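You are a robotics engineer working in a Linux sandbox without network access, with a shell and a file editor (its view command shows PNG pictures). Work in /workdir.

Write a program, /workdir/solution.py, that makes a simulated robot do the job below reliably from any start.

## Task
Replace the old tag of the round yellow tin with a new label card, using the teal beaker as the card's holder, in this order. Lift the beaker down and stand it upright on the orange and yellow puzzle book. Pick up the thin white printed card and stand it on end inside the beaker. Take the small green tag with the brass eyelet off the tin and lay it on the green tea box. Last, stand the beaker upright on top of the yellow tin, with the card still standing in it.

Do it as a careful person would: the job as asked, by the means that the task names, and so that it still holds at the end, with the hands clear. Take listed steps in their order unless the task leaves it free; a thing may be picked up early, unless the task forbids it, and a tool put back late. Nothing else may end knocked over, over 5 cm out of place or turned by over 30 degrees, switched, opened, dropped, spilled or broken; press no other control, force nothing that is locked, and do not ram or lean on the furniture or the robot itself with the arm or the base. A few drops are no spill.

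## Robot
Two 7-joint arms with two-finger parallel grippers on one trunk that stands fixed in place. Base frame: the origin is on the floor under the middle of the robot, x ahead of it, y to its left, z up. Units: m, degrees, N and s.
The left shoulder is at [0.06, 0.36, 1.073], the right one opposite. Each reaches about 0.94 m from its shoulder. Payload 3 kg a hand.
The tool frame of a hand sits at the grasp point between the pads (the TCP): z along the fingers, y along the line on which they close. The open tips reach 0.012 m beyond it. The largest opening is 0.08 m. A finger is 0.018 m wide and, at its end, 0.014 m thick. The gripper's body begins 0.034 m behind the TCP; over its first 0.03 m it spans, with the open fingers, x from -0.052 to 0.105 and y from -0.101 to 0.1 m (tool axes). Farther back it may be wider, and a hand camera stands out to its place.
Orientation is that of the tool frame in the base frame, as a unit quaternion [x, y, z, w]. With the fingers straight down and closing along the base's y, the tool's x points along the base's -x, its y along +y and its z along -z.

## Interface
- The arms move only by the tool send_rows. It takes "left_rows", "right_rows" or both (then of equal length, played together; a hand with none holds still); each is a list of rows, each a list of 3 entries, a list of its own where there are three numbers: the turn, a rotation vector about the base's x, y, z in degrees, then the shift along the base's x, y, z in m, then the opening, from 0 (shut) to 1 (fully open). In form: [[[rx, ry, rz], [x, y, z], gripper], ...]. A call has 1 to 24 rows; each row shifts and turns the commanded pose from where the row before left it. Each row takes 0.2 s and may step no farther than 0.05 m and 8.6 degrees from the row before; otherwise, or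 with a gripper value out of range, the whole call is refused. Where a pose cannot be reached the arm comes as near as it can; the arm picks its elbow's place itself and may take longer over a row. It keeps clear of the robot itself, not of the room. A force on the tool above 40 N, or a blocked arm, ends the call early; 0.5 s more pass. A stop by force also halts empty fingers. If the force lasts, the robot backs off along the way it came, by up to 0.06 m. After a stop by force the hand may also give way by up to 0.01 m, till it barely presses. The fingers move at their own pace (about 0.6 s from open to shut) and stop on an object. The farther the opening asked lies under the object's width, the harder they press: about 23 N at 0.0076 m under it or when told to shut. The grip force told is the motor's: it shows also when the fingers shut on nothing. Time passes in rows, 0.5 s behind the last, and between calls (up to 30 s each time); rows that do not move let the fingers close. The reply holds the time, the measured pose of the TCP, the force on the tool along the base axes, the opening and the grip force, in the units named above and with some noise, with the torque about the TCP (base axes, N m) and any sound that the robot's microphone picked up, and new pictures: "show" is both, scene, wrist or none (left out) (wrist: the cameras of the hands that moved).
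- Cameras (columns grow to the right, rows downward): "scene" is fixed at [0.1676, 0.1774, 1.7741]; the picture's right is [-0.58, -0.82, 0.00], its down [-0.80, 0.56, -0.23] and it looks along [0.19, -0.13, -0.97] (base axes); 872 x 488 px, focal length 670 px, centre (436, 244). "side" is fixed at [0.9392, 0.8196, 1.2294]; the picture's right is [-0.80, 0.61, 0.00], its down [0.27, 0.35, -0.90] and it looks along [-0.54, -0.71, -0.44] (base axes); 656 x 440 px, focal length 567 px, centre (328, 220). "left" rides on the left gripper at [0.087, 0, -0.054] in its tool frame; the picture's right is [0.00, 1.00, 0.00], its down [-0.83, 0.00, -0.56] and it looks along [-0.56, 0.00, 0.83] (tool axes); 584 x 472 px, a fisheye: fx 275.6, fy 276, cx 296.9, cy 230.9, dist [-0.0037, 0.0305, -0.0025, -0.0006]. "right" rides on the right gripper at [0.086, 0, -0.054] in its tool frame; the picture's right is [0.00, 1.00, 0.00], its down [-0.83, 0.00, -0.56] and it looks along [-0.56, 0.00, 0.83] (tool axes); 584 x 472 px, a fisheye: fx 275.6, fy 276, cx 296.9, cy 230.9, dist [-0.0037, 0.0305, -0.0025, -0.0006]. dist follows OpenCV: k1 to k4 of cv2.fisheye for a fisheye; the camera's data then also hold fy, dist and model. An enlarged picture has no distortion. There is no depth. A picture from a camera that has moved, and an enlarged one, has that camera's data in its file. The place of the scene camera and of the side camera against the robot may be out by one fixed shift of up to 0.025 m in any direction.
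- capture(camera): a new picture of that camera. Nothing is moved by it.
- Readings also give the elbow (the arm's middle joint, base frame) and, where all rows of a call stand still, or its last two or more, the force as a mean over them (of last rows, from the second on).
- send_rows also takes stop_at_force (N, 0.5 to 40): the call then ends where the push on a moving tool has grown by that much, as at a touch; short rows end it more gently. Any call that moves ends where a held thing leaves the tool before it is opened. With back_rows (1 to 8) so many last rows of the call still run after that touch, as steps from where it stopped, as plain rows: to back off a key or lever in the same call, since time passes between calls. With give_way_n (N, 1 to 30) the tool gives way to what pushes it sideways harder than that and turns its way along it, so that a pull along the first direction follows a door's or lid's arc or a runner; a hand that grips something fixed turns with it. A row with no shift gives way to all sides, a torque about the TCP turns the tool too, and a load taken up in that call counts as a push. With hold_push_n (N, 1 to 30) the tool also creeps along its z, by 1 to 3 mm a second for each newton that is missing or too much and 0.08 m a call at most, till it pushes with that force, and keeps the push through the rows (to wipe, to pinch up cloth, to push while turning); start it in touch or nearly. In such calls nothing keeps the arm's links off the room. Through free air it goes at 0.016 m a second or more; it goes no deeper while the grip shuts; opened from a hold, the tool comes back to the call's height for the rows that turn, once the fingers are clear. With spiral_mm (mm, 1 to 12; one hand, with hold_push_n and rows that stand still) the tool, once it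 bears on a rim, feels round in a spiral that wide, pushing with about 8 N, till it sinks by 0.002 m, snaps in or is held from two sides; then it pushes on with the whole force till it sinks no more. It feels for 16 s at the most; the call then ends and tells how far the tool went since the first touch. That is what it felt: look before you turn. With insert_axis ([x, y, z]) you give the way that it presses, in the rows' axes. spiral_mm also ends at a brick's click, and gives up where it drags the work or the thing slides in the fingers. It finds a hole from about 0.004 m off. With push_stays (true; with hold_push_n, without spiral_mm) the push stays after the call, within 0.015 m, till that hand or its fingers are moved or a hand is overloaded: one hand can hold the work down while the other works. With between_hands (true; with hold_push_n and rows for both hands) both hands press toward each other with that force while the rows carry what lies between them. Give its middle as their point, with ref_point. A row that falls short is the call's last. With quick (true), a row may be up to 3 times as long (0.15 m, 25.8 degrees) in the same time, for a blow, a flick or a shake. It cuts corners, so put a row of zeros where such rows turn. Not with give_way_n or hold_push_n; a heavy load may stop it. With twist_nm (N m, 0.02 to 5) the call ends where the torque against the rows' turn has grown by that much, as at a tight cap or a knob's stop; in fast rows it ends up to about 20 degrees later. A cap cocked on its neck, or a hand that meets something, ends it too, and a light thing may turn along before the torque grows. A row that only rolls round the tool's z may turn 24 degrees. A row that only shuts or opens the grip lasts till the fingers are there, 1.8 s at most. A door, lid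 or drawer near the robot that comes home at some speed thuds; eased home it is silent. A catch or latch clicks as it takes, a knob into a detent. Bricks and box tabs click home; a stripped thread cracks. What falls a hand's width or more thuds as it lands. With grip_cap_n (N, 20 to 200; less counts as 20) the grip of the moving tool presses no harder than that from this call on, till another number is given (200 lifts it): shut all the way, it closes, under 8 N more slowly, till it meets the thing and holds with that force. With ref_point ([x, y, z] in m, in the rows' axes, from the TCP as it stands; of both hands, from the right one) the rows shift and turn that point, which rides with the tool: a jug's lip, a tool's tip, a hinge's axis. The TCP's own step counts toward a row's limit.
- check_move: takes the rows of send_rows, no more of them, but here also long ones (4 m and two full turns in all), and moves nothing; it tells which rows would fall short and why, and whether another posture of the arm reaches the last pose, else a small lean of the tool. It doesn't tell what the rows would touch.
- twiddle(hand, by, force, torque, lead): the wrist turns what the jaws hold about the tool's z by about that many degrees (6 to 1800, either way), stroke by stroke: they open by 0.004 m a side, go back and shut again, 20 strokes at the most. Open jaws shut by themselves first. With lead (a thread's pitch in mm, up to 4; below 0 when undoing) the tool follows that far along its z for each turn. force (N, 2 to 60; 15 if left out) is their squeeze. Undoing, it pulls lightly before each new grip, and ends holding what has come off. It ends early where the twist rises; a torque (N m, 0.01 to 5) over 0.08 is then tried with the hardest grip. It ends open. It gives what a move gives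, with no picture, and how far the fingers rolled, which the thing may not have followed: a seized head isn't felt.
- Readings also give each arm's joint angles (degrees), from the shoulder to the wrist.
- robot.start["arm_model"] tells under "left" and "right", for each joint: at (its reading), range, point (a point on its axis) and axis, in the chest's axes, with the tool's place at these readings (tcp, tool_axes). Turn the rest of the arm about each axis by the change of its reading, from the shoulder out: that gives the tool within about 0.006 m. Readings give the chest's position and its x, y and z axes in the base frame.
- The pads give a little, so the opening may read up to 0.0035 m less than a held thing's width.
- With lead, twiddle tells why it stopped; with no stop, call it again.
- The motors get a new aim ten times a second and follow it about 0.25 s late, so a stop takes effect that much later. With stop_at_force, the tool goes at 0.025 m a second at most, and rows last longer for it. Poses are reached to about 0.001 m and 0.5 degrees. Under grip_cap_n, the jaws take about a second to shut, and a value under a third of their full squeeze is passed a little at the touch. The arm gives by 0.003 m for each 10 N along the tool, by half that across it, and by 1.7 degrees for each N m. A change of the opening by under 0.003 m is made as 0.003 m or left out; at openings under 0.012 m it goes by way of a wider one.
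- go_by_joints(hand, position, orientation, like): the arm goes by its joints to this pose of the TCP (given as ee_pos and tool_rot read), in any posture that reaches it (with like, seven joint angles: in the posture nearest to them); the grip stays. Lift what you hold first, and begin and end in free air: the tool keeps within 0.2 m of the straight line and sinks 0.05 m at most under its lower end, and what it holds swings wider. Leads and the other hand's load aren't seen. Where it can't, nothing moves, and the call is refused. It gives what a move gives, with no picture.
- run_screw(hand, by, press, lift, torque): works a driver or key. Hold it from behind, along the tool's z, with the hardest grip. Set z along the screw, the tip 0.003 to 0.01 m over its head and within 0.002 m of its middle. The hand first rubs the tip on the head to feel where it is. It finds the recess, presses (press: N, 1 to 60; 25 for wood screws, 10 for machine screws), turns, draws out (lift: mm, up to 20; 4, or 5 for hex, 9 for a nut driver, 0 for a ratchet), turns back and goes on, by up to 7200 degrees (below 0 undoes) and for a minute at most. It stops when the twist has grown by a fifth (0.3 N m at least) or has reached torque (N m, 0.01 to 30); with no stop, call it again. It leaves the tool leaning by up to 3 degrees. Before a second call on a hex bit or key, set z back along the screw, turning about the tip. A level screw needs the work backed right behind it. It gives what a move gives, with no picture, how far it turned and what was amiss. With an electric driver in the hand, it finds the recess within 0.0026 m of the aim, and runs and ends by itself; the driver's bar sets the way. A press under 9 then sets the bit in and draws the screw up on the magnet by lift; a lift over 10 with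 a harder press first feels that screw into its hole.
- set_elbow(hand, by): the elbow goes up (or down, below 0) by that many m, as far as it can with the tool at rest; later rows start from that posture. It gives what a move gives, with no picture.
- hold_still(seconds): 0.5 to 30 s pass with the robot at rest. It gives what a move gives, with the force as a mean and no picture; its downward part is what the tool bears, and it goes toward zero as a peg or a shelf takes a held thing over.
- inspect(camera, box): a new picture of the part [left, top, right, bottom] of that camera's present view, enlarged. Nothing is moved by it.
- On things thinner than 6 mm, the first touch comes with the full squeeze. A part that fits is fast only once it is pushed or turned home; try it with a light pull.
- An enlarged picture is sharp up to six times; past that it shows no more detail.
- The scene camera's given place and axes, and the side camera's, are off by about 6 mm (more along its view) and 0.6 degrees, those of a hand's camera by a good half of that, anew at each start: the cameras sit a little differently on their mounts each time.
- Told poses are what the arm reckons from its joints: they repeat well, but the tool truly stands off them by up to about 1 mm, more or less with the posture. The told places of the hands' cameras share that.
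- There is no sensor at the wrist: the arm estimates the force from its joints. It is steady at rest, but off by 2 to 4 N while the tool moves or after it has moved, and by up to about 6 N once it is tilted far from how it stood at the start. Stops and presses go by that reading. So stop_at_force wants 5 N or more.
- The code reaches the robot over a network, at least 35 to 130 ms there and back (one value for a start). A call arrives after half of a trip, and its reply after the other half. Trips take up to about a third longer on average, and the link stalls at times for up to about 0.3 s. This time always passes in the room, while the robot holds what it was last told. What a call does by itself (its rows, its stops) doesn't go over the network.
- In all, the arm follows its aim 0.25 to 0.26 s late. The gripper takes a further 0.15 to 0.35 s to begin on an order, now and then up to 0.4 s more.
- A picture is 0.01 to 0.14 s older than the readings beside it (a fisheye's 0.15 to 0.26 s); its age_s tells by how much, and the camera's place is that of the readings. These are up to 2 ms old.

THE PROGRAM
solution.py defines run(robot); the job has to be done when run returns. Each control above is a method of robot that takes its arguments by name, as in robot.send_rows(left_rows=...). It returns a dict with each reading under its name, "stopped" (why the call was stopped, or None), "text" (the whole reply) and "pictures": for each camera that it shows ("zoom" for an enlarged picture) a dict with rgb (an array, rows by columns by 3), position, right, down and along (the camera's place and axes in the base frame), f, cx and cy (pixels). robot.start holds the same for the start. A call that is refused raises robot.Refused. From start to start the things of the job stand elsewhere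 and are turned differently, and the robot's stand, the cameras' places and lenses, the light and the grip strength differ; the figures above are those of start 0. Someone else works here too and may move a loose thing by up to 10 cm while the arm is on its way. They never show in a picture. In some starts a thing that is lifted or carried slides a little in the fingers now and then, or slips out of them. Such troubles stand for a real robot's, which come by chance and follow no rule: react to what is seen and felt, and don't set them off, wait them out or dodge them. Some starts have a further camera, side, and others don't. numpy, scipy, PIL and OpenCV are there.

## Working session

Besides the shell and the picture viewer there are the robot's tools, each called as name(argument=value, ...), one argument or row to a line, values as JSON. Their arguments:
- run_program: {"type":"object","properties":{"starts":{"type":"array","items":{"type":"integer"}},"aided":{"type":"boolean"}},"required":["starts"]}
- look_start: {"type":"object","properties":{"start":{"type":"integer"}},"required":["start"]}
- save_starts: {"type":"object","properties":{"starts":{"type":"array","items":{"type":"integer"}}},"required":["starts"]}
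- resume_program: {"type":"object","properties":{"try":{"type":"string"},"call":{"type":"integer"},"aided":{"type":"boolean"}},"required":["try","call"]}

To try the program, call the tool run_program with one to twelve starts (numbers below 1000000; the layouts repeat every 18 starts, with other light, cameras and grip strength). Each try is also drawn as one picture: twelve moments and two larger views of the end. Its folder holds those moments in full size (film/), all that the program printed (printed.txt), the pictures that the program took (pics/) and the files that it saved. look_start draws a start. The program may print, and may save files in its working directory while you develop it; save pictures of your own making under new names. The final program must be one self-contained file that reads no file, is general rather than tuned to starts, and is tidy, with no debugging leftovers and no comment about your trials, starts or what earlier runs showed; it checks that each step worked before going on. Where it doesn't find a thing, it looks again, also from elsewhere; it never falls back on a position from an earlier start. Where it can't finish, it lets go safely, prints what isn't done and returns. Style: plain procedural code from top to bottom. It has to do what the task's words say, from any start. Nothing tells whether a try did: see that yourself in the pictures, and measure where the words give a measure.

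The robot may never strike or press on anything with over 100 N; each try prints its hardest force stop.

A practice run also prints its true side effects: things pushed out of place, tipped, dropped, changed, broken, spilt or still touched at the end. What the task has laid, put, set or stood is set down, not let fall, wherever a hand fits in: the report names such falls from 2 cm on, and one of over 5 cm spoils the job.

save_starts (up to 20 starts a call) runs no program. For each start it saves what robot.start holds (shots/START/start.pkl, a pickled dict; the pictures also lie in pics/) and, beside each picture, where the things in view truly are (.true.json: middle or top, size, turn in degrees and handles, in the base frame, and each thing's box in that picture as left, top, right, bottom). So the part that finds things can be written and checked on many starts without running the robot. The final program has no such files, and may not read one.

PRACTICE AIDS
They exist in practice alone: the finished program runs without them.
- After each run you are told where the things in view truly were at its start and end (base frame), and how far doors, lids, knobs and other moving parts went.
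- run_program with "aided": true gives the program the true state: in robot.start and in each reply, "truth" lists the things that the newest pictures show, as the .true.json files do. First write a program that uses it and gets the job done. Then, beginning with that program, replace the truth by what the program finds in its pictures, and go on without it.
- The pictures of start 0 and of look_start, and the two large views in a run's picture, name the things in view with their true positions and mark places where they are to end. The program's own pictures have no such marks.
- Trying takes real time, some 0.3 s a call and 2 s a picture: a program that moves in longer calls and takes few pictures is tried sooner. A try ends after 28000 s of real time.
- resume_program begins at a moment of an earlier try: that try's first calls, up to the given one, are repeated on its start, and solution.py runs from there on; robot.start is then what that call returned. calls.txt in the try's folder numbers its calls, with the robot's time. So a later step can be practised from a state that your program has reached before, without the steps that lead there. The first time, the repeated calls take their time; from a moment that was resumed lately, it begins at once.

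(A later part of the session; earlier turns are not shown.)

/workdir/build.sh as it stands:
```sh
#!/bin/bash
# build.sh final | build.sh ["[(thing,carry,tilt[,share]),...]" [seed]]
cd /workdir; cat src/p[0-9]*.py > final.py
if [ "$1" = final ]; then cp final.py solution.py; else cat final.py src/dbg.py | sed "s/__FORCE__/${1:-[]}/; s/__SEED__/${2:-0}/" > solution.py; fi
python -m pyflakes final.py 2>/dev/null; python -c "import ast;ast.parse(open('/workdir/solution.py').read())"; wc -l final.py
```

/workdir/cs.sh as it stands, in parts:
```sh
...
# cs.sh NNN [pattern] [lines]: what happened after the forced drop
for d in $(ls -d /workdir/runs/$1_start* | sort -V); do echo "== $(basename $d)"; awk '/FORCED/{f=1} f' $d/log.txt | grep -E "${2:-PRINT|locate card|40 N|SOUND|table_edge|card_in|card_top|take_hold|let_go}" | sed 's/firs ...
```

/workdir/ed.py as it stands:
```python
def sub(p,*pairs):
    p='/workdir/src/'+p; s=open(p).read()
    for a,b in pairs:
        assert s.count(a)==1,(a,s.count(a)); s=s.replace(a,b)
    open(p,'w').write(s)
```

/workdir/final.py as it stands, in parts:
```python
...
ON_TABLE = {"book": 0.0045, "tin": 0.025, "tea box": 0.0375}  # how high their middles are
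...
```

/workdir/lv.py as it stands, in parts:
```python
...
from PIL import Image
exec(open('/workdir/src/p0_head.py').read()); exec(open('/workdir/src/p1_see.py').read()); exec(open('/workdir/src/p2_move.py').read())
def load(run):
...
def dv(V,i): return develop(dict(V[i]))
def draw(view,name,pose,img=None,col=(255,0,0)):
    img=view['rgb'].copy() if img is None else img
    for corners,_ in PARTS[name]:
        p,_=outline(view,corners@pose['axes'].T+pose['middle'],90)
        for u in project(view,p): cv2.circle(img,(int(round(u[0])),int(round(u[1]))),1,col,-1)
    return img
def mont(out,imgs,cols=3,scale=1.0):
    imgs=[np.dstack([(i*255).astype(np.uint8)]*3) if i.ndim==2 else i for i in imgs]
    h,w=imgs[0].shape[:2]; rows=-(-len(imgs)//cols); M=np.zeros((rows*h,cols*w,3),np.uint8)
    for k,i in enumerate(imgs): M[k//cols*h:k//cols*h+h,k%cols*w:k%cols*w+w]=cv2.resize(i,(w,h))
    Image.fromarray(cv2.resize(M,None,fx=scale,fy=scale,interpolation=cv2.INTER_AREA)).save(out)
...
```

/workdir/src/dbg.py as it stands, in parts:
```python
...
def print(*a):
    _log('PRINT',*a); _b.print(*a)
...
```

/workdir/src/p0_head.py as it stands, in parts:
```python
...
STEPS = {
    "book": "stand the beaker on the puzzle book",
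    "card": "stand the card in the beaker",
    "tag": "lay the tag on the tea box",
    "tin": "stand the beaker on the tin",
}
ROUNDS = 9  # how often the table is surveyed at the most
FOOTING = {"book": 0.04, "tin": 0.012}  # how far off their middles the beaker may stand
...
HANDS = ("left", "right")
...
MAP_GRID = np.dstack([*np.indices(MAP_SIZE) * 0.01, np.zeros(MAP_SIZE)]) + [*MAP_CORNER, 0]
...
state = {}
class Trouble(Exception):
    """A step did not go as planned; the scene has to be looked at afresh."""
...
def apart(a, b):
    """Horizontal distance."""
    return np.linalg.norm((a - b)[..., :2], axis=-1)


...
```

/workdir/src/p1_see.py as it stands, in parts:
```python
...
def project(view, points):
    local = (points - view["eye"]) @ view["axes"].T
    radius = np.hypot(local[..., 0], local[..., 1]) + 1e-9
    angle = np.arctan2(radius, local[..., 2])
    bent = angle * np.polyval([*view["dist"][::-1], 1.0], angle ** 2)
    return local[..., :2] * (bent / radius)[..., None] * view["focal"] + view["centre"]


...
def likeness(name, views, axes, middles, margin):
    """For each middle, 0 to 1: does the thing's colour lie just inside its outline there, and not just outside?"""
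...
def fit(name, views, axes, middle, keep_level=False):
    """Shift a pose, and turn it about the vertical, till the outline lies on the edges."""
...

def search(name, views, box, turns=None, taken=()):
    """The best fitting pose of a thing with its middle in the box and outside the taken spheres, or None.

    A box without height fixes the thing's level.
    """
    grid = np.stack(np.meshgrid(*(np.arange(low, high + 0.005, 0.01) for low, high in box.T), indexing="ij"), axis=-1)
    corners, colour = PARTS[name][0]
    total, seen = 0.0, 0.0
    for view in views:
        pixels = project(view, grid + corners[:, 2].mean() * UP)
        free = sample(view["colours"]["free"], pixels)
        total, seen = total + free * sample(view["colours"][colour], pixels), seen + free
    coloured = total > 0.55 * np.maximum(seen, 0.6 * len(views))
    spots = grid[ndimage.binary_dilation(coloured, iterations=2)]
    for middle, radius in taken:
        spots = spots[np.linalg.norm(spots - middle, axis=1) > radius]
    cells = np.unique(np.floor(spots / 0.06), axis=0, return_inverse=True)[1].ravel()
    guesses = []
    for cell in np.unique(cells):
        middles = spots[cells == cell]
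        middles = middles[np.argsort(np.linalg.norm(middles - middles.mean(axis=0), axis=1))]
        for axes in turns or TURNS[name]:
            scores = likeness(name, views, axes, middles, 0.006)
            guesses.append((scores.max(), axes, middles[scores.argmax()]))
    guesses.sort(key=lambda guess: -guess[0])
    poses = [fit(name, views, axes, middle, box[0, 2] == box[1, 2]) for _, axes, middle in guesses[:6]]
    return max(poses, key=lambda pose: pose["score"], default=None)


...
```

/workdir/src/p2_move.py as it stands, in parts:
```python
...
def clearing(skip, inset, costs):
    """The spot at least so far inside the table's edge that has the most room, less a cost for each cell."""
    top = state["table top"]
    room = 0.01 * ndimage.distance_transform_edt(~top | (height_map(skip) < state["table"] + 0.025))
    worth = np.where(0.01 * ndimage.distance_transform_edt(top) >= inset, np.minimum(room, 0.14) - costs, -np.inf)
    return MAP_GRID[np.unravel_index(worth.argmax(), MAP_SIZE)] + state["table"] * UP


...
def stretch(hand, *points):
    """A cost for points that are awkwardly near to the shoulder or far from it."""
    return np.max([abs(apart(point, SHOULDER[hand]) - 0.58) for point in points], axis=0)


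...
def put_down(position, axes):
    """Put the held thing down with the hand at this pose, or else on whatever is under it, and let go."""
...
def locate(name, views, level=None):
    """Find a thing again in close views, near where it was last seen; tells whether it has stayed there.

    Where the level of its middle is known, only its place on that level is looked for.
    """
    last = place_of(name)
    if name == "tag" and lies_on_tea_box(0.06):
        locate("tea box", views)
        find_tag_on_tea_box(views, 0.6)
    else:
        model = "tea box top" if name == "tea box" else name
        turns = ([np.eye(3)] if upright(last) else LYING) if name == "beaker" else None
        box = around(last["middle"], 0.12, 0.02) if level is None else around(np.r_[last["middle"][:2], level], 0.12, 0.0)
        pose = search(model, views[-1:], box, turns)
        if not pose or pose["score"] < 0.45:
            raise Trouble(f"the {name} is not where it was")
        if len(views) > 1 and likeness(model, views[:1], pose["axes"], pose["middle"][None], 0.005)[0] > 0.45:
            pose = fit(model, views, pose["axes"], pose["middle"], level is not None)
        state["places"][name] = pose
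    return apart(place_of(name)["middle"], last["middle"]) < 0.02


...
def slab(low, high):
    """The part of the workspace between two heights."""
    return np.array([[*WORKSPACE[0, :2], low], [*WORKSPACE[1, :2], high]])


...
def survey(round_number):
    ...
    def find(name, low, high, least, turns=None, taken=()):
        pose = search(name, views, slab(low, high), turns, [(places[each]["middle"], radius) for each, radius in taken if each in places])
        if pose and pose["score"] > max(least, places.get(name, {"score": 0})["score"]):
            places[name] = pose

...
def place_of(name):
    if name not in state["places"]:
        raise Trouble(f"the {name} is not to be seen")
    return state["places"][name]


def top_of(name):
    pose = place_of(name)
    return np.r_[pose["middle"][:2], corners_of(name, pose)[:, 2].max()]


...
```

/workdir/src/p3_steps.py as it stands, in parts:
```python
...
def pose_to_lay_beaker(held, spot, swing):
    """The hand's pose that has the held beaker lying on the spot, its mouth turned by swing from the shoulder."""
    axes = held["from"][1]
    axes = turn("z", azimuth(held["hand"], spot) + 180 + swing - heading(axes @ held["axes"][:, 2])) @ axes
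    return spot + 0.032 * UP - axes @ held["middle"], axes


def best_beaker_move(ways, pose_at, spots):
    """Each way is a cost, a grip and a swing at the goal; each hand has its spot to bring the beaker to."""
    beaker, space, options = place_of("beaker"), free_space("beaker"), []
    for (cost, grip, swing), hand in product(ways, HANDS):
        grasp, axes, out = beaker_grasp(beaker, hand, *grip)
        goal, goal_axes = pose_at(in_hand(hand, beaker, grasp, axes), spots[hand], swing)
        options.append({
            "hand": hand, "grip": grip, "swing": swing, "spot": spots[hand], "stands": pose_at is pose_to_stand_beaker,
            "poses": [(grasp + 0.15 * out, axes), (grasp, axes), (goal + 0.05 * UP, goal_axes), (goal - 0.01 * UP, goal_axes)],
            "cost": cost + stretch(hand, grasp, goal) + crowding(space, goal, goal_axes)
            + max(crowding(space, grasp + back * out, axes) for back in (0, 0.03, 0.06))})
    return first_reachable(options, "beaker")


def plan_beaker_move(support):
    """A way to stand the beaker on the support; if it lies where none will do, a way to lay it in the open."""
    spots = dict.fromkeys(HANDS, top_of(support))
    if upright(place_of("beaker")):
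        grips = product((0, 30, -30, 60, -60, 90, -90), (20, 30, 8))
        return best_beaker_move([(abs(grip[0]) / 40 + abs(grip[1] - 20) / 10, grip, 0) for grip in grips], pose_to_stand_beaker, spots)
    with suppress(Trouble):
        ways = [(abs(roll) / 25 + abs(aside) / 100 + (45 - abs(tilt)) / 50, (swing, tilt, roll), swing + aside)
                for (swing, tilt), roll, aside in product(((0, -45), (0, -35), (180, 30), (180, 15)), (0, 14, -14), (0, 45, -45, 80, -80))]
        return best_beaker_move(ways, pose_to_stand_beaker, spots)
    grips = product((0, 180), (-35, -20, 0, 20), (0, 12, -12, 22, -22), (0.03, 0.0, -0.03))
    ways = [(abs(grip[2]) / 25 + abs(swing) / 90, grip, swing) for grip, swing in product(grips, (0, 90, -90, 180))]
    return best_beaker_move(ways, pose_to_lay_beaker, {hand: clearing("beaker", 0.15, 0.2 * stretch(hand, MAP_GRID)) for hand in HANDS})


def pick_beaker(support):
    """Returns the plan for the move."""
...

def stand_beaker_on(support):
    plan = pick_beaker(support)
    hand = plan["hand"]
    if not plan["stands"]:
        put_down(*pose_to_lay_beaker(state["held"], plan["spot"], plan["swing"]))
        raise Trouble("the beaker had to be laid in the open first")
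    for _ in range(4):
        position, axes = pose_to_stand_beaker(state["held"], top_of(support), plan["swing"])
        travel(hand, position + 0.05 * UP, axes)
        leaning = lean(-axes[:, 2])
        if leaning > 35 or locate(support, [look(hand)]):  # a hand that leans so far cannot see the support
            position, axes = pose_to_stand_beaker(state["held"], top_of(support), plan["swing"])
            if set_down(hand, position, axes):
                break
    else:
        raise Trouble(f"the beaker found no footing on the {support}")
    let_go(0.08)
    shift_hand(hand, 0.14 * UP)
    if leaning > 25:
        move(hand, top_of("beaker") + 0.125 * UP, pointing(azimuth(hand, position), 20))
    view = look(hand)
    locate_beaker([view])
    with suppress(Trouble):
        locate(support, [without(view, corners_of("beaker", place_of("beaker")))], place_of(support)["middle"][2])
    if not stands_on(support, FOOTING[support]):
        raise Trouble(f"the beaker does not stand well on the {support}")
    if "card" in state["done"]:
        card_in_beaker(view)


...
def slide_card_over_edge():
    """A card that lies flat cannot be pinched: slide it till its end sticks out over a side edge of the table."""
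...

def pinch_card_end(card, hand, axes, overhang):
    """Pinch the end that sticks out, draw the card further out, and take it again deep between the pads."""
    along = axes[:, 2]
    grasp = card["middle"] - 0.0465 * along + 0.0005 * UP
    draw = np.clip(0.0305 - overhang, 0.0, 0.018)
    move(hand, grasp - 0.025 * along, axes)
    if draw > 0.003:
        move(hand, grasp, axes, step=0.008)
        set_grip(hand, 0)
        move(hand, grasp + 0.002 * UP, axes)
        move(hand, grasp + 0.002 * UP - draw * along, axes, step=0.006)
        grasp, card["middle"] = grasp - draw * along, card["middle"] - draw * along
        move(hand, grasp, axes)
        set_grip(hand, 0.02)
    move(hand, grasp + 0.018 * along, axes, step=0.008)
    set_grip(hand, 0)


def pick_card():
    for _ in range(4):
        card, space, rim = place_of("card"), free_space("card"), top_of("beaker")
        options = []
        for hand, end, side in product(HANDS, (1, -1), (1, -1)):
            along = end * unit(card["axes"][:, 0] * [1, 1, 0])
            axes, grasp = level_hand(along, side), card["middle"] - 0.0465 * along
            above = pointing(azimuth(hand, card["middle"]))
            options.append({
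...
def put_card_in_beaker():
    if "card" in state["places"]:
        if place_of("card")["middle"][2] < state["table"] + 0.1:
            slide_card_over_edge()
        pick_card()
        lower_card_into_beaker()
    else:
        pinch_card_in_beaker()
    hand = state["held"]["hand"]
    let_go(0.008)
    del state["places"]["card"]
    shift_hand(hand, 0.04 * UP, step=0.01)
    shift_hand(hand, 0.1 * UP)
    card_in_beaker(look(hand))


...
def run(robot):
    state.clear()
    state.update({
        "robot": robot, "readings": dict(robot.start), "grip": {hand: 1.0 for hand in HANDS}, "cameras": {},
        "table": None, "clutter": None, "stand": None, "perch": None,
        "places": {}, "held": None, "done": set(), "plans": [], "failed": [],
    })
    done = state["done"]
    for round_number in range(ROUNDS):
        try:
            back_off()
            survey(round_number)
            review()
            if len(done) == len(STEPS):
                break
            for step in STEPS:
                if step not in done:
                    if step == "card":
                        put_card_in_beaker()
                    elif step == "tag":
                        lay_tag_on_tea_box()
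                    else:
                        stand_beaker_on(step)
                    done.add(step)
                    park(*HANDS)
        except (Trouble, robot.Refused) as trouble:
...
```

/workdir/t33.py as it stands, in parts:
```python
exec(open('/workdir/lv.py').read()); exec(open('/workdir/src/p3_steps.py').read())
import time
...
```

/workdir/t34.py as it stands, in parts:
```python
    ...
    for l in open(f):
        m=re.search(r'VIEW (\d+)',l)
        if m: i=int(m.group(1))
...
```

run_program(
  starts=[0,9,4],
  aided=true,
)

```text
start 0: the program ran to its end; ended at 533 s after 265 calls; force stops 4, the hardest at 40 N; side effects: none; picture: runs/028_start0/film.png
truly, at the start (base frame, m): picnic beaker middle [0.48, 0.445, 0.755], turned -90.0 degrees; puzzle book middle [0.373, -0.224, 0.634], turned -82.0 degrees; code card middle [0.53, 0.225, 0.76], turned -90.0 degrees; tarp tab with an open eyelet middle [0.745, 0.251, 0.687], turned -90.0 degrees; tea box middle [0.48, 0.445, 0.667], turned -90.0 degrees; mint tin middle [0.745, 0.251, 0.655], turned -90.0 degrees; fan rotor middle [0.821, -0.219, 0.996], turned to 0.0 degrees (shut 0.0, open 360.0); cordless fan middle [0.822, -0.214, 0.867], turned -98.0 degrees; speaker key middle [0.762, 0.034, 0.716], slid to -0.0 (shut 0.0, open 0.003)
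truly, at the end (base frame, m): picnic beaker middle [0.748, 0.25, 0.73], turned -111.0 degrees; puzzle book middle [0.373, -0.224, 0.634], turned -82.0 degrees; code card middle [0.748, 0.249, 0.744], turned -63.0 degrees; tarp tab with an open eyelet middle [0.481, 0.445, 0.712], turned -90.0 degrees; tea box middle [0.48, 0.445, 0.667], turned -90.0 degrees; mint tin middle [0.745, 0.251, 0.655], turned -90.0 degrees
truly, parts that move: fan rotor turns from 0 (shut) to 360 (open) degrees: 0 at the start, 0 to 0 on the way, 0 at the end; speaker key slides from 0 (shut) to 3 (open) mm: -0 at the start, -0 to -0 on the way, -0 at the end; fan speed key slides from 0 (shut) to 3 (open) mm: -0 at the start, -0 to -0 on the way, -0 at the end
Trouble: forced slip

start 9: the program ran to its end; ended at 672 s after 288 calls; force stops 0; side effects: none; picture: runs/028_start9/film.png
truly, at the start (base frame, m): picnic beaker middle [0.53, 0.395, 0.755], turned -90.0 degrees; puzzle book middle [0.423, -0.274, 0.634], turned -82.0 degrees; code card middle [0.58, 0.175, 0.76], turned -90.0 degrees; tarp tab with an open eyelet middle [0.795, 0.201, 0.687], turned -90.0 degrees; tea box middle [0.53, 0.395, 0.667], turned -90.0 degrees; mint tin middle [0.795, 0.201, 0.655], turned -90.0 degrees; fan rotor middle [0.871, -0.269, 0.996], turned to 0.0 degrees (shut 0.0, open 360.0); cordless fan middle [0.872, -0.263, 0.867], turned -98.0 degrees; speaker key middle [0.812, -0.015, 0.716], slid to -0.0 (shut 0.0, open 0.003); portable speaker middle [0.812, -0.015, 0.672], turned -98.0 degrees; candles box middle [0.58, 0.175, 0.695], turned -90.0 degrees; snack packet middle [0.506, -0.105, 0.64], turned -65.0 degrees
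truly, at the end (base frame, m): picnic beaker middle [0.424, -0.276, 0.688], turned -155.0 degrees; puzzle book middle [0.423, -0.274, 0.634], turned -82.0 degrees; code card middle [0.43, -0.227, 0.678], turned 64.0 degrees; tarp tab with an open eyelet middle [0.795, 0.201, 0.687], turned -90.0 degrees; tea box middle [0.53, 0.395, 0.667], turned -90.0 degrees; mint tin middle [0.795, 0.201, 0.655], turned -90.0 degrees
truly, parts that move: fan rotor turns from 0 (shut) to 360 (open) degrees: 0 at the start, 0 to 0 on the way, 0 at the end; speaker key slides from 0 (shut) to 3 (open) mm: -0 at the start, -0 to -0 on the way, -0 at the end; fan speed key slides from 0 (shut) to 3 (open) mm: -0 at the start, -0 to -0 on the way, -0 at the end
Trouble: forced slip
Trouble: the card is no longer in the fingers
Trouble: the card is not to be seen in the beaker
Trouble: the card is not to be seen in the beaker
Trouble: the card is not to be seen in the beaker
Trouble: the card is not to be seen in the beaker
Trouble: the card is not to be seen in the beaker
Trouble: the card is not to be seen in the beaker
Trouble: the card is not to be seen in the beaker
Not done: stand the card in the beaker
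Not done: lay the tag on the tea box
Not done: stand the beaker on the tin

start 4: the program ran to its end; ended at 496 s after 245 calls; force stops 0; side effects: none; picture: runs/028_start4/film.png
truly, at the start (base frame, m): picnic beaker middle [0.48, 0.345, 0.755], turned -90.0 degrees; puzzle book middle [0.373, -0.324, 0.634], turned -82.0 degrees; code card middle [0.53, 0.125, 0.76], turned -90.0 degrees; tarp tab with an open eyelet middle [0.745, 0.151, 0.687], turned -90.0 degrees; tea box middle [0.48, 0.345, 0.667], turned -90.0 degrees; mint tin middle [0.745, 0.151, 0.655], turned -90.0 degrees; candles box middle [0.53, 0.125, 0.695], turned -90.0 degrees; fan rotor middle [0.821, -0.319, 0.996], turned to 0.0 degrees (shut 0.0, open 360.0)
truly, at the end (base frame, m): picnic beaker middle [0.746, 0.151, 0.73], turned -104.0 degrees; puzzle book middle [0.373, -0.324, 0.634], turned -82.0 degrees; code card middle [0.746, 0.15, 0.735], turned 103.0 degrees; tarp tab with an open eyelet middle [0.481, 0.345, 0.712], turned -90.0 degrees; tea box middle [0.48, 0.345, 0.667], turned -90.0 degrees; mint tin middle [0.745, 0.151, 0.655], turned -90.0 degrees
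truly, parts that move: fan rotor turns from 0 (shut) to 360 (open) degrees: 0 at the start, 0 to 0 on the way, 0 at the end; fan speed key slides from 0 (shut) to 3 (open) mm: -0 at the start, -0 to -0 on the way, -0 at the end; speaker key slides from 0 (shut) to 3 (open) mm: -0 at the start, -0 to -0 on the way, -0 at the end
Trouble: forced slip
```

```bash
cd /workdir && grep -B5 -A1 "no longer" runs/028_start9/log.txt | sed 's/q \[[^]]*\]//; s/ [0-9.]*s$//' | cut -c1-190; python - <<'EOF'
exec(open('/workdir/lv.py').read())
ims=[]
for run in ('028_start9','027_start10'):
    V=load(run); S=[i for i,v in enumerate(V) if 'survey' in v]; s=S[-1]
    c=np.array(V[s+1]['truth']['card']['centre']); print(V[s+1]['truth']['card'])
    for i in (s+1,s-1,s-2,s-5):
        v=dv(V,i); u=project(v,c).astype(int); r=90 if i>s else 40
        im=cv2.copyMakeBorder(v['rgb'],100,100,100,100,0)[u[1]+100-r:u[1]+100+r,u[0]+100-r:u[0]+100+r]
        ims.append(cv2.resize(im,(260,260),interpolation=cv2.INTER_CUBIC))
mont('v/a.png',ims,4,1)
EOF
```

```text
[ 342.1] take_hold left card  -> None 
[ 343.3] move left [0.3733 0.6117 0.6512] {'step': 0.01} -> False at [0.3732 0.6119 0.6509]  F [-1.3, -0.7, -0.2] o 0.0006
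[ 344.4] move left [0.3732 0.6119 0.7544]  -> False at [0.3736 0.6115 0.7549]  F [-0.7, -1.0, -0.7] o 0.0006
[ 348.0] travel left [0.3723 0.583  0.7604] z[ 0.  0. -1.]y[-0.55  0.83  0.  ]  -> None at [0.3709 0.584  0.7596]  F [-0.6, 0.9, -1.0] o 0.0006
[ 353.4] STOP call 172 stopped in row 10 (left hand): the held thing left the tool; the commanded pose is now the measured one
[ 356.0] PRINT Trouble: the card is no longer in the fingers
[ 357.1] set_grip left 0.012  -> 0.012 
{'name': 'code card', 'centre': [0.43, -0.227, 0.678], 'size': [0.085, 0.055, 0.001], 'yaw': 64.0, 'tilt': 71, 'foot_top_z': [0.638, 0.719]}
{'name': 'code card', 'centre': [0.362, -0.284, 0.68], 'size': [0.085, 0.055, 0.001], 'yaw': -62.0, 'tilt': 79, 'foot_top_z': [0.638, 0.722]}
```

View /workdir/v/a.png

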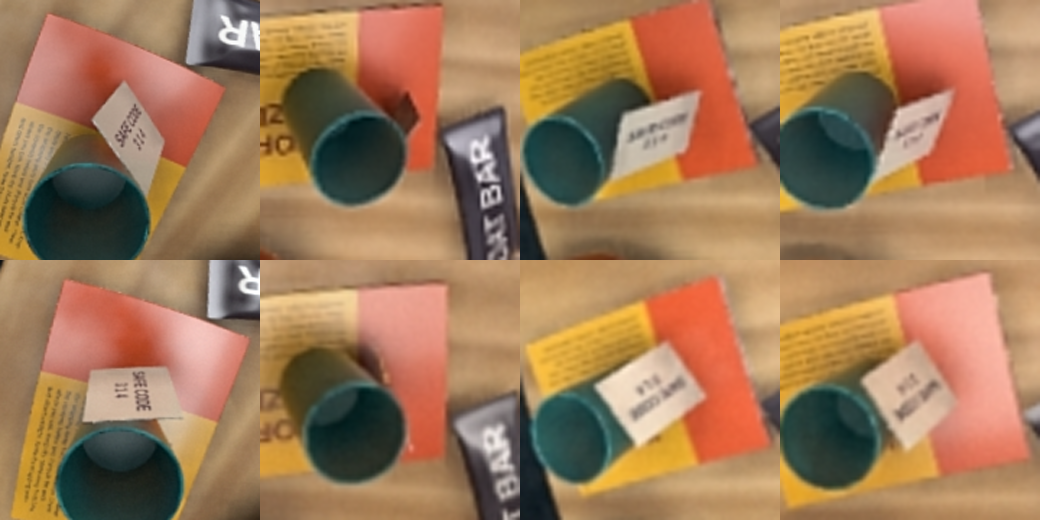

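```bash
cd /workdir && python - <<'EOF'
from ed import sub
sub('p3_steps.py',
('''"spot": spots[hand], "stands": pose_at is pose_to_stand_beaker,''','''"spot": spots[hand], "pose at": pose_at,'''),
('''    """A way to stand the beaker on the support; if it lies where none will do, a way to lay it in the open."""
    spots = dict.fromkeys(HANDS, top_of(support))
''','''    """A way to stand the beaker on the support, or with none in the open; if it lies awkwardly, a way to lay it in the open."""
    clearings = {hand: clearing("beaker", 0.15, 0.2 * stretch(hand, MAP_GRID)) for hand in HANDS}
    spots = dict.fromkeys(HANDS, top_of(support)) if support else clearings
'''),
('''pose_to_lay_beaker, {hand: clearing("beaker", 0.15, 0.2 * stretch(hand, MAP_GRID)) for hand in HANDS})''','''pose_to_lay_beaker, clearings)'''),
('''def stand_beaker_on(support):
    plan = pick_beaker(support)
    hand = plan["hand"]
    if not plan["stands"]:
        put_down(*pose_to_lay_beaker(state["held"], plan["spot"], plan["swing"]))
        raise Trouble("the beaker had to be laid in the open first")
''','''def put_beaker_aside(plan):
    put_down(*plan["pose at"](state["held"], plan["spot"], plan["swing"]))
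    raise Trouble("the beaker had to be put in the open first")


def stand_beaker_on(support):
    plan = pick_beaker(support)
    hand = plan["hand"]
    if plan["pose at"] is pose_to_lay_beaker:
        put_beaker_aside(plan)
'''),
('''def pinch_card_end(card, hand, axes, overhang):''','''def free_fallen_card():
    """Take the beaker away from a card that lies by it or may lean on it, and bring a card that lies flat to an edge."""
    card = state["places"].get("card")
    state["card missed"] = 0 if card else state["card missed"] + 1
    fallen = card and card["middle"][2] < state["table"] + 0.1
    if "book" in state["done"] and (state["card missed"] == 2 or fallen and apart(card["middle"], top_of("beaker")) < 0.1):
        put_beaker_aside(pick_beaker(None))
    if fallen:
        slide_card_over_edge()


def pinch_card_end(card, hand, axes, overhang):'''),
('''        if place_of("card")["middle"][2] < state["table"] + 0.1:
            slide_card_over_edge()
        pick_card()''','''        pick_card()'''),
('''                break
            for step in STEPS:
''','''                break
            if "card" not in done:
                free_fallen_card()
            for step in STEPS:
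'''),
('''"stand": None, "perch": None,''','''"stand": None, "perch": None, "card missed": 0,'''))
sub('p0_head.py',('ROUNDS = 9 ','ROUNDS = 10 '))
EOF
./build.sh "[('card',1,0,0.85)]" 7
```

```text
1385 final.py
```

run_program(
  starts=[10,6],
  aided=true,
)

```text
start 10: the program ran to its end; ended at 556 s after 223 calls; force stops 0; side effects: none; picture: runs/029_start10/film.png
truly, at the start (base frame, m): picnic beaker middle [0.48, 0.345, 0.755], turned -90.0 degrees; puzzle book middle [0.373, -0.324, 0.634], turned -82.0 degrees; code card middle [0.53, 0.125, 0.76], turned -90.0 degrees; tarp tab with an open eyelet middle [0.745, 0.151, 0.687], turned -90.0 degrees; tea box middle [0.48, 0.345, 0.667], turned -90.0 degrees; mint tin middle [0.745, 0.151, 0.655], turned -90.0 degrees; candles box middle [0.53, 0.125, 0.695], turned -90.0 degrees; card box middle [0.294, 0.043, 0.662], turned -115.0 degrees; snack packet middle [0.456, -0.155, 0.64], turned -65.0 degrees
truly, at the end (base frame, m): picnic beaker middle [0.373, -0.326, 0.688], turned -153.0 degrees; puzzle book middle [0.373, -0.324, 0.634], turned -82.0 degrees; code card middle [0.365, -0.288, 0.68], turned -62.0 degrees; tarp tab with an open eyelet middle [0.745, 0.151, 0.687], turned -90.0 degrees; tea box middle [0.48, 0.345, 0.667], turned -90.0 degrees; mint tin middle [0.745, 0.151, 0.655], turned -90.0 degrees
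truly, parts that move: fan rotor turns from 0 (shut) to 360 (open) degrees: 0 at the start, 0 to 0 on the way, 0 at the end; fan speed key slides from 0 (shut) to 3 (open) mm: -0 at the start, -0 to -0 on the way, -0 at the end; speaker key slides from 0 (shut) to 3 (open) mm: -0 at the start, -0 to -0 on the way, -0 at the end
Trouble: forced slip
Trouble: the card is not to be seen in the beaker
Trouble: the beaker is not where it was
Trouble: the card is not to be seen in the beaker
Trouble: the card is not to be seen in the beaker
Trouble: the card is not to be seen in the beaker
Trouble: the card is not to be seen in the beaker
Trouble: the card is not to be seen in the beaker
Trouble: the card is not to be seen in the beaker
Trouble: the card is not to be seen in the beaker
Not done: stand the card in the beaker
Not done: lay the tag on the tea box
Not done: stand the beaker on the tin

start 6: the program ran to its end; ended at 566 s after 234 calls; force stops 0; side effects: none; picture: runs/029_start6/film.png
truly, at the start (base frame, m): picnic beaker middle [0.48, 0.395, 0.755], turned -90.0 degrees; puzzle book middle [0.373, -0.274, 0.634], turned -82.0 degrees; code card middle [0.53, 0.175, 0.76], turned -90.0 degrees; tarp tab with an open eyelet middle [0.745, 0.201, 0.687], turned -90.0 degrees; tea box middle [0.48, 0.395, 0.667], turned -90.0 degrees; mint tin middle [0.745, 0.201, 0.655], turned -90.0 degrees; fan rotor middle [0.821, -0.269, 0.996], turned to 0.0 degrees (shut 0.0, open 360.0); speaker key middle [0.762, -0.015, 0.716], slid to -0.0 (shut 0.0, open 0.003); cordless fan middle [0.822, -0.263, 0.867], turned -98.0 degrees; candles box middle [0.53, 0.175, 0.695], turned -90.0 degrees; portable speaker middle [0.762,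 -0.015, 0.672], turned -98.0 degrees
truly, at the end (base frame, m): picnic beaker middle [0.373, -0.276, 0.688], turned 170.0 degrees; puzzle book middle [0.373, -0.274, 0.634], turned -82.0 degrees; code card middle [0.361, -0.23, 0.678], turned -71.0 degrees; tarp tab with an open eyelet middle [0.745, 0.201, 0.687], turned -90.0 degrees; tea box middle [0.48, 0.395, 0.667], turned -90.0 degrees; mint tin middle [0.745, 0.201, 0.655], turned -90.0 degrees
truly, parts that move: fan rotor turns from 0 (shut) to 360 (open) degrees: 0 at the start, 0 to 0 on the way, 0 at the end; speaker key slides from 0 (shut) to 3 (open) mm: -0 at the start, -0 to -0 on the way, -0 at the end; fan speed key slides from 0 (shut) to 3 (open) mm: -0 at the start, -0 to -0 on the way, -0 at the end
Trouble: forced slip
Trouble: the book is not to be seen
Trouble: the book is not to be seen
Trouble: the card is not to be seen in the beaker
Trouble: the card is not to be seen in the beaker
Trouble: the book is not to be seen
Trouble: the card is not to be seen in the beaker
Trouble: the card is not to be seen in the beaker
Trouble: the book is not to be seen
Trouble: the card is not to be seen in the beaker
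Not done: stand the card in the beaker
Not done: lay the tag on the tea box
Not done: stand the beaker on the tin
```

```bash
cd /workdir && grep -B3 "beaker is not where" runs/029_start10/log.txt | cut -c1-140; awk '/FORCED/{f=1} f' runs/029_start6/log.txt | grep -E "search book|plan |STOP|let_go" | cut -c1-130 | head -14; echo "lowest survey scores:"; for n in book tin "tea box" beaker; do echo $n $(grep -h "survey [0-9]" runs/0{1?,2?}_*/log.txt | grep -o "$n \[[^|]*s [0-9.]*" | awk '{print $NF}' | sort -n | head -12); done; python - <<'EOF'
exec(open('/workdir/lv.py').read())
V=load('029_start10'); import re
l=open('/workdir/runs/029_start10/log.txt').read(); i=int(re.findall(r'VIEW (\d+)',l[:l.index('beaker is not where')])[-1])
v=dv(V,i); mont('v/a.png',[v['rgb'],v['colours']['green']],2,0.7)
EOF
```

```text
[ 217.0] travel left [ 0.4394 -0.3905  0.8723] z[ 0.42 -0.27 -0.87]y[0.55 0.84 0.  ]  -> None at [ 0.439  -0.3904  0.8726] q [56, 59, 13, 65
[ 218.2] VIEW 30 left
[ 218.2] search beaker . . .  -> [ 0.3697 -0.508   0.6659] yaw -0.1 lean 0.0 s 0.18  TRUE err [  -3.3 -182.   -22.1] 0.0s
[ 218.2] PRINT Trouble: the beaker is not where it was
[ 141.9] search book . . None .  -> [ 0.3936 -0.271   0.6363] yaw -81.9 lean 0.0 s 0.35  TRUE err [20.6  3.   2.3] 1.7s
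[ 167.0] search book . . None .  -> [ 0.3803 -0.2664  0.6363] yaw -90.8 lean 0.0 s 0.34  TRUE err [7.3 7.6 2.3] 1.8s
[ 194.1] search book . . None .  -> [ 0.3686 -0.2743  0.6363] yaw -81.9 lean 0.0 s 0.67  TRUE err [-4.4 -0.3  2.3] 1.7s
[ 194.1] first_reachable . beaker  -> plan left cost 0.13 (0, 20) 0   29.4s
[ 223.9] search book . . None  -> [ 0.373  -0.2744  0.6359] yaw -82.3 lean 0.0 s 0.58  TRUE err [ 0.  -0.4  1.9] 0.4s
[ 225.3] STOP call 98 stopped in row 17 (left hand): touch l
[ 230.5] let_go 0.08  -> None  4.8s
[ 233.1] search book . . None  -> [ 0.3362 -0.266   0.6359] yaw -58.6 lean 0.0 s 0.11  TRUE err [-36.8   8.    1.9] 0.2s
[ 272.2] search book . . None .  -> [ 0.3689 -0.2746  0.6363] yaw -81.7 lean 0.0 s 0.69  TRUE err [-4.1 -0.6  2.3] 2.0s
[ 318.4] search book . . None .  -> [ 0.3971 -0.2698  0.6363] yaw -81.6 lean 0.0 s 0.33  TRUE err [24.1  4.2  2.3] 2.5s
[ 346.4] search book . . None .  -> [ 0.3686 -0.2744  0.6363] yaw -81.8 lean 0.0 s 0.65  TRUE err [-4.4 -0.4  2.3] 2.2s
[ 346.4] first_reachable . beaker  -> plan left cost 0.88 (30, 20) 0   28.8s
[ 379.8] search book . . None  -> [ 0.3731 -0.274   0.6359] yaw -82.3 lean 0.0 s 0.64  TRUE err [ 0.1 -0.   1.9] 0.4s
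[ 381.2] STOP call 159 stopped in row 18 (left hand): touch l
lowest survey scores:
book 0.64 0.65 0.65 0.65 0.67 0.68 0.69 0.69 0.71 0.71 0.71 0.72
tin 0.52 0.55 0.55 0.57 0.57 0.58 0.59 0.60 0.61 0.61 0.61 0.61
tea box 0.50 0.51 0.53 0.53 0.53 0.53 0.53 0.53 0.53 0.54 0.55 0.55
beaker 0.51 0.52 0.52 0.52 0.52 0.52 0.53 0.53 0.53 0.53 0.53 0.53
```

View /workdir/v/a.png

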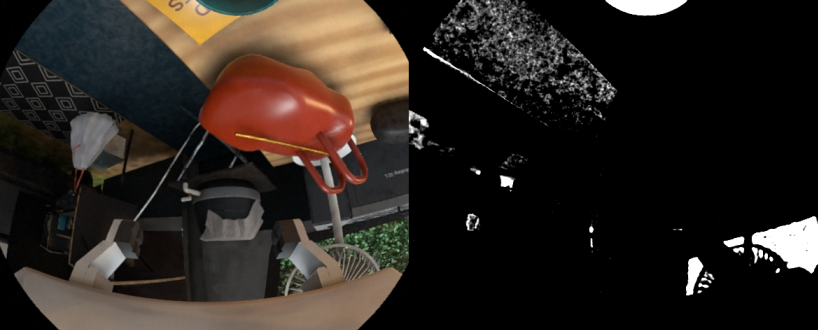

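```bash
cd /workdir && grep -E "search beaker . . \. \.|search book . . None \.|search card . . None \." runs/029_start10/log.txt | sed -n '1,16p' | cut -c1-135;  grep "plan " runs/029_start10/log.txt | cut -c1-90 | head -4
```

```text
[  20.9] search book . . None .  -> [ 0.3712 -0.3244  0.6357] yaw -81.9 lean 0.0 s 0.92  TRUE err [-1.8 -0.4  1.7] 2.1s
[  20.9] search beaker . . . .  -> [0.4779 0.3444 0.7538] yaw 0.3 lean 0.0 s 0.74  TRUE err [-2.1 -0.6 -1.2] 0.3s
[  20.9] search beaker . . . .  -> [0.4702 0.2776 0.6873] yaw 79.8 lean 86.5 s 0.34  TRUE err [ -9.8 -67.4 -67.7] 1.4s
[  20.9] search card . . None .  -> [0.5278 0.1248 0.761 ] yaw 90.1 lean 0.0 s 0.99  TRUE err [-2.2 -0.2  1. ] 3.1s
[ 144.5] search book . . None .  -> [ 0.3716 -0.3239  0.6357] yaw -81.8 lean 0.0 s 0.74  TRUE err [-1.4  0.1  1.7] 1.6s
[ 144.5] search beaker . . . .  -> [ 0.3725 -0.3248  0.688 ] yaw 0.1 lean 0.0 s 0.53  TRUE err [-0.5  1.2 -0. ] 0.3s
[ 144.5] search beaker . . . .  -> [0.5007 0.3992 0.6499] yaw -94.0 lean 86.5 s 0.36  TRUE err [127.7 725.2 -38.1] 1.7s
[ 144.5] search card . . None .  -> [ 0.851  -0.2376  0.6641] yaw 147.8 lean 0.0 s 0.55  TRUE err [486.   50.4 -15.9] 2.2s
[ 189.1] search book . . None .  -> [ 0.3711 -0.3236  0.6357] yaw -81.7 lean 0.0 s 0.75  TRUE err [-1.9  0.4  1.7] 1.8s
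[ 189.1] search beaker . . . .  -> [ 0.3721 -0.325   0.6874] yaw -0.1 lean 0.0 s 0.53  TRUE err [-0.9  1.  -0.6] 0.3s
[ 189.1] search beaker . . . .  -> [0.5013 0.3975 0.6513] yaw -95.2 lean 86.5 s 0.39  TRUE err [128.3 723.5 -36.7] 1.8s
[ 189.1] search card . . None .  -> [ 0.8508 -0.2373  0.6611] yaw 152.0 lean 0.0 s 0.51  TRUE err [485.8  50.7 -18.9] 2.4s
[ 241.8] search book . . None .  -> [ 0.3712 -0.3242  0.6357] yaw -81.9 lean 0.0 s 0.76  TRUE err [-1.8 -0.2  1.7] 2.4s
[ 241.8] search beaker . . . .  -> [ 0.3721 -0.325   0.6879] yaw 0.3 lean 0.0 s 0.54  TRUE err [-0.9  1.  -0.1] 0.3s
[ 241.8] search beaker . . . .  -> [0.4981 0.3963 0.6522] yaw -93.7 lean 86.5 s 0.38  TRUE err [125.1 722.3 -35.8] 2.2s
[ 241.8] search card . . None .  -> [ 0.8002 -0.2394  0.6589] yaw 30.7 lean 0.0 s 0.53  TRUE err [435.2  48.6 -21.1] 2.9s
[  20.9] first_reachable . beaker  -> plan left cost 0.17 (0, 20) 0   51.0s
[  81.1] first_reachable . card  -> plan right cost 2.69   z [-0.  1. -0.] y [0. 0. 1.]  0
[ 189.1] first_reachable . beaker  -> plan left cost 0.17 (0, 20) 0   31.5s
[ 212.0] first_reachable . beaker  -> plan left cost 6.16 (30, 30) 0   9.3s
```

```bash
cd /workdir && awk '/\[ 189.1\] first_reachable/{f=1} f' runs/029_start10/log.txt | grep -E "locate|travel|move|clearing" | head -4 | sed 's/q \[.*//' | cut -c1-150; python - <<'EOF'
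exec(open('/workdir/lv.py').read())
V=load('029_start10')
I=[i for i,v in enumerate(V) if 'rgb' in v and 200<v['t']<213]
ims=[]
for i in I[-1:]:
    v=dv(V,i); b={'axes':np.eye(3),'middle':np.array(v['truth']['beaker']['centre'])}
    print(i,likeness('beaker',[v],b['axes'],b['middle'][None],0.002),fit('beaker',[v],b['axes'],b['middle'],True)['score'])
    ims+=[draw(v,'beaker',b),v['colours']['green']]
mont('v/a.png',ims,2,0.7)
EOF
```

```text
[ 208.3] travel left [ 0.3721 -0.325   0.8704] z[ 0.14 -0.31 -0.94]y[0.91 0.41 0.  ]  -> None at [ 0.3723 -0.325   0.8679] 
[ 209.5] locate beaker . 0.6892663060650369  -> True [ 0.3723 -0.3246  0.6893] yaw 0.6 lean 0.0 s 0.56 TRUE err [-0.7  1.4  1.3] 0.0s
[ 210.8] move left [ 0.3723 -0.3246  0.7673] z[ 0.14 -0.31 -0.94]y[0.91 0.42 0.  ]  -> False at [ 0.3719 -0.3251  0.7677] 
[ 212.0] locate beaker . 0.6892663060650369  -> False [ 0.4394 -0.3905  0.6893] yaw 0.4 lean 0.0 s 0.57 TRUE err [ 66.4 -64.5   1.3] 0.0s
29 [0.55399394] 0.53830427
```

View /workdir/v/a.png

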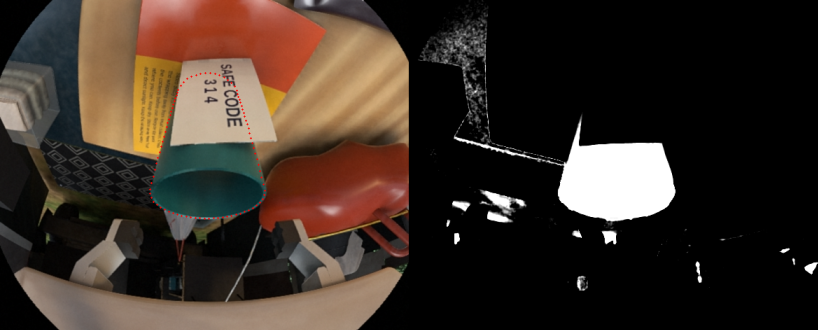

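```bash
cd /workdir && python - <<'EOF'
from ed import sub
sub('p1_see.py',
('''def search(name, views, box, turns=None, taken=()):
    """The best fitting pose of a thing with its middle in the box and outside the taken spheres, or None.

    A box without height fixes the thing's level.
''','''def search(name, views, box, turns=None, taken=(), last=None):
    """The best fitting pose of a thing with its middle in the box and outside the taken spheres, or None.

    A box without height fixes the thing's level. Of poses that fit about as well, one near the last known wins.
'''),
('''    poses = [fit(name, views, axes, middle, box[0, 2] == box[1, 2]) for _, axes, middle in guesses[:6]]
    return max(poses, key=lambda pose: pose["score"], default=None)
''','''    guesses = guesses[:6] + ([(0, last["axes"], np.clip(last["middle"], *box))] if last else [])
    poses = [fit(name, views, axes, middle, box[0, 2] == box[1, 2]) for _, axes, middle in guesses]
    return max(poses, key=lambda pose: pose["score"] + 0.1 * bool(last and apart(pose["middle"], last["middle"]) < 0.02), default=None)
'''))
sub('p2_move.py',
('''        pose = search(model, views[-1:], box, turns)
''','''        pose = search(model, views[-1:], box, turns, last=last)
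'''),
('''        pose = search(name, views, slab(low, high), turns, [(places[each]["middle"], radius) for each, radius in taken if each in places])
''','''        spheres = [(places[each]["middle"], radius) for each, radius in taken if each in places]
        pose = search(name, views, slab(low, high), turns, spheres, state["places"].get(name) if name in ON_TABLE else None)
'''))
sub('p3_steps.py',('''(state["card missed"] == 2 or fallen''','''(state["card missed"] in (2, 3) or fallen'''))
EOF
./build.sh "[('card',1,0,0.85)]" 7
```

```text
1387 final.py
```

run_program(
  starts=[10,6],
  aided=true,
)

```text
start 10: the program ran to its end; ended at 641 s after 244 calls; force stops 0; side effects: none; picture: runs/030_start10/film.png
truly, at the start (base frame, m): picnic beaker middle [0.48, 0.345, 0.755], turned -90.0 degrees; puzzle book middle [0.373, -0.324, 0.634], turned -82.0 degrees; code card middle [0.53, 0.125, 0.76], turned -90.0 degrees; tarp tab with an open eyelet middle [0.745, 0.151, 0.687], turned -90.0 degrees; tea box middle [0.48, 0.345, 0.667], turned -90.0 degrees; mint tin middle [0.745, 0.151, 0.655], turned -90.0 degrees; candles box middle [0.53, 0.125, 0.695], turned -90.0 degrees; card box middle [0.294, 0.043, 0.662], turned -115.0 degrees; snack packet middle [0.456, -0.155, 0.64], turned -65.0 degrees
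truly, at the end (base frame, m): picnic beaker middle [0.651, 0.361, 0.68], turned -88.0 degrees; puzzle book middle [0.373, -0.324, 0.634], turned -82.0 degrees; code card middle [0.388, -0.292, 0.638], turned -47.0 degrees; tarp tab with an open eyelet middle [0.745, 0.151, 0.687], turned -90.0 degrees; tea box middle [0.48, 0.345, 0.667], turned -90.0 degrees; mint tin middle [0.745, 0.151, 0.655], turned -90.0 degrees
truly, parts that move: fan rotor turns from 0 (shut) to 360 (open) degrees: 0 at the start, 0 to 0 on the way, 0 at the end; fan speed key slides from 0 (shut) to 3 (open) mm: -0 at the start, -0 to -0 on the way, -0 at the end; speaker key slides from 0 (shut) to 3 (open) mm: -0 at the start, -0 to -0 on the way, -0 at the end
Trouble: forced slip
Trouble: the card is not to be seen in the beaker
Trouble: the beaker had to be put in the open first
Trouble: the fingertips did not meet the card
Trouble: the fingertips did not meet the card
Trouble: the fingertips did not meet the card
Trouble: the fingertips did not meet the card
Trouble: the fingertips did not meet the card
Trouble: the fingertips did not meet the card
Trouble: the fingertips did not meet the card
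Not done: stand the beaker on the puzzle book
Not done: stand the card in the beaker
Not done: lay the tag on the tea box
Not done: stand the beaker on the tin

start 6: the program ran to its end; ended at 777 s after 339 calls; force stops 1, the hardest at 40 N; side effects: none; picture: runs/030_start6/film.png
truly, at the start (base frame, m): picnic beaker middle [0.48, 0.395, 0.755], turned -90.0 degrees; puzzle book middle [0.373, -0.274, 0.634], turned -82.0 degrees; code card middle [0.53, 0.175, 0.76], turned -90.0 degrees; tarp tab with an open eyelet middle [0.745, 0.201, 0.687], turned -90.0 degrees; tea box middle [0.48, 0.395, 0.667], turned -90.0 degrees; mint tin middle [0.745, 0.201, 0.655], turned -90.0 degrees; fan rotor middle [0.821, -0.269, 0.996], turned to 0.0 degrees (shut 0.0, open 360.0); speaker key middle [0.762, -0.015, 0.716], slid to -0.0 (shut 0.0, open 0.003); cordless fan middle [0.822, -0.263, 0.867], turned -98.0 degrees; candles box middle [0.53, 0.175, 0.695], turned -90.0 degrees; portable speaker middle [0.762, -0.015, 0.672], turned -98.0 degrees
truly, at the end (base frame, m): picnic beaker middle [0.652, 0.371, 0.68], turned -96.0 degrees; puzzle book middle [0.375, -0.283, 0.634], turned -82.0 degrees; code card middle [0.361, -0.379, 0.638], turned 90.0 degrees; tarp tab with an open eyelet middle [0.745, 0.201, 0.687], turned -90.0 degrees; tea box middle [0.48, 0.395, 0.667], turned -90.0 degrees; mint tin middle [0.745, 0.201, 0.655], turned -90.0 degrees
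truly, parts that move: fan rotor turns from 0 (shut) to 360 (open) degrees: 0 at the start, 0 to 0 on the way, 0 at the end; speaker key slides from 0 (shut) to 3 (open) mm: -0 at the start, -0 to -0 on the way, -0 at the end; fan speed key slides from 0 (shut) to 3 (open) mm: -0 at the start, -0 to -0 on the way, -0 at the end
Trouble: forced slip
Trouble: the card is not to be seen in the beaker
Trouble: the beaker had to be put in the open first
Trouble: the fingertips did not meet the card
Trouble: no hand can get at the card
Trouble: the card is not to be seen in the beaker
Trouble: the beaker had to be put in the open first
Trouble: no hand can get at the card
Trouble: the card is not to be seen in the beaker
Trouble: the beaker had to be put in the open first
Not done: stand the card in the beaker
Not done: lay the tag on the tea box
Not done: stand the beaker on the tin
```

```bash
cd /workdir; for s in 10 6; do echo == $s; awk '/put in the open/{f=1} f' runs/030_start$s/log.txt | grep -E "clearing card|locate card|PRINT|'feel'|table_edge|STOP.*40 N" | sed 's/ z\[.*{/ {/; s/q \[.*//; s/ [0-9.]*s$//; s/ lean 0.0//' | cut -c1-130 | head -$((s==10?6:20)); done
```

```text
== 10
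[ 247.9] PRINT Trouble: the beaker had to be put in the open first
[ 270.8] clearing card 0.08 .  -> [ 0.36   -0.36    0.6313] 
[ 293.8] locate card . 0.6313257561439815  -> True [ 0.382  -0.2852  0.6313] yaw 133.9 s 0.93 TRUE err [ 0.   0.8 -6.7]
[ 293.8] table_edge . [ 0.382  -0.2852  0.6313] [ 0. -1. -0.]  -> [ 0.382  -0.4522  0.6313] 
[ 303.5] move right [ 0.382  -0.2852  0.6333] {'step': 0.002, 'feel': 6} -> True at [ 0.3811 -0.2853  0.6516] 
[ 304.7] move right [ 0.382  -0.2852  0.6333] {'step': 0.002, 'feel': 6} -> True at [ 0.381  -0.2854  0.6516] 
== 6
[ 239.1] PRINT Trouble: the beaker had to be put in the open first
[ 261.7] clearing card 0.08 .  -> [ 0.36   -0.32    0.6325] 
[ 282.2] locate card .  -> True [ 0.3387 -0.191   0.6388] yaw 118.5 s 1.00 TRUE err [-1.3 -1.   0.8]
[ 294.0] move right [ 0.3264 -0.1977  0.6408] {'step': 0.002, 'feel': 6} -> True at [ 0.327  -0.198   0.6515] 
[ 305.2] locate card . 0.6325040490504622  -> True [ 0.3582 -0.2608  0.6325] yaw 122.2 s 0.93 TRUE err [-0.8  1.2 -5.5]
[ 305.2] table_edge . [ 0.3582 -0.2608  0.6325] [ 0. -1. -0.]  -> [ 0.3582 -0.4028  0.6325] 
[ 312.8] move right [ 0.3582 -0.2608  0.6345] {'step': 0.002, 'feel': 6} -> True at [ 0.3582 -0.2601  0.6517] 
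[ 313.9] move right [ 0.3582 -0.2608  0.6345] {'step': 0.002, 'feel': 6} -> True at [ 0.3582 -0.2601  0.6517] 
[ 313.9] PRINT Trouble: the fingertips did not meet the card
[ 339.5] clearing card 0.08 .  -> [ 0.35   -0.31    0.6325] 
[ 357.5] locate card . 0.6325040490504622  -> True [ 0.3585 -0.2612  0.6325] yaw 120.7 s 0.94 TRUE err [-0.5  0.8 -5.5]
[ 357.5] table_edge . [ 0.3585 -0.2612  0.6325] [ 0. -1. -0.]  -> [ 0.3585 -0.4032  0.6325] 
[ 364.7] move right [ 0.3585 -0.2612  0.6345] {'step': 0.002, 'feel': 6} -> True at [ 0.3587 -0.2606  0.6512] 
[ 365.9] move right [ 0.3585 -0.2612  0.6345] {'step': 0.002, 'feel': 6} -> True at [ 0.3587 -0.2607  0.6512] 
[ 371.3] STOP call 149 stopped in row 8 (right hand): the force on the tool passed its limit at 40 N (the readings are from after 
[ 377.5] locate card . 0.6325040490504622  -> False [ 0.3591 -0.3066  0.6325] yaw 101.1 s 0.93 TRUE err [ 0.1 -0.6 -5.5]
[ 377.5] table_edge . [ 0.3591 -0.3066  0.6325] [ 0. -1. -0.]  -> [ 0.3591 -0.4036  0.6325] 
[ 384.3] move right [ 0.3591 -0.3066  0.6345] {'step': 0.002, 'feel': 6} -> True at [ 0.36   -0.3064  0.6514] 
[ 385.5] move right [ 0.3591 -0.3066  0.6345] {'step': 0.002, 'feel': 6} -> True at [ 0.3599 -0.3064  0.6514] 
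[ 396.2] locate card . 0.6325040490504622  -> False [ 0.3599 -0.3565  0.6325] yaw 93.1 s 0.91 TRUE err [-0.1 -0.5 -5.5]
```

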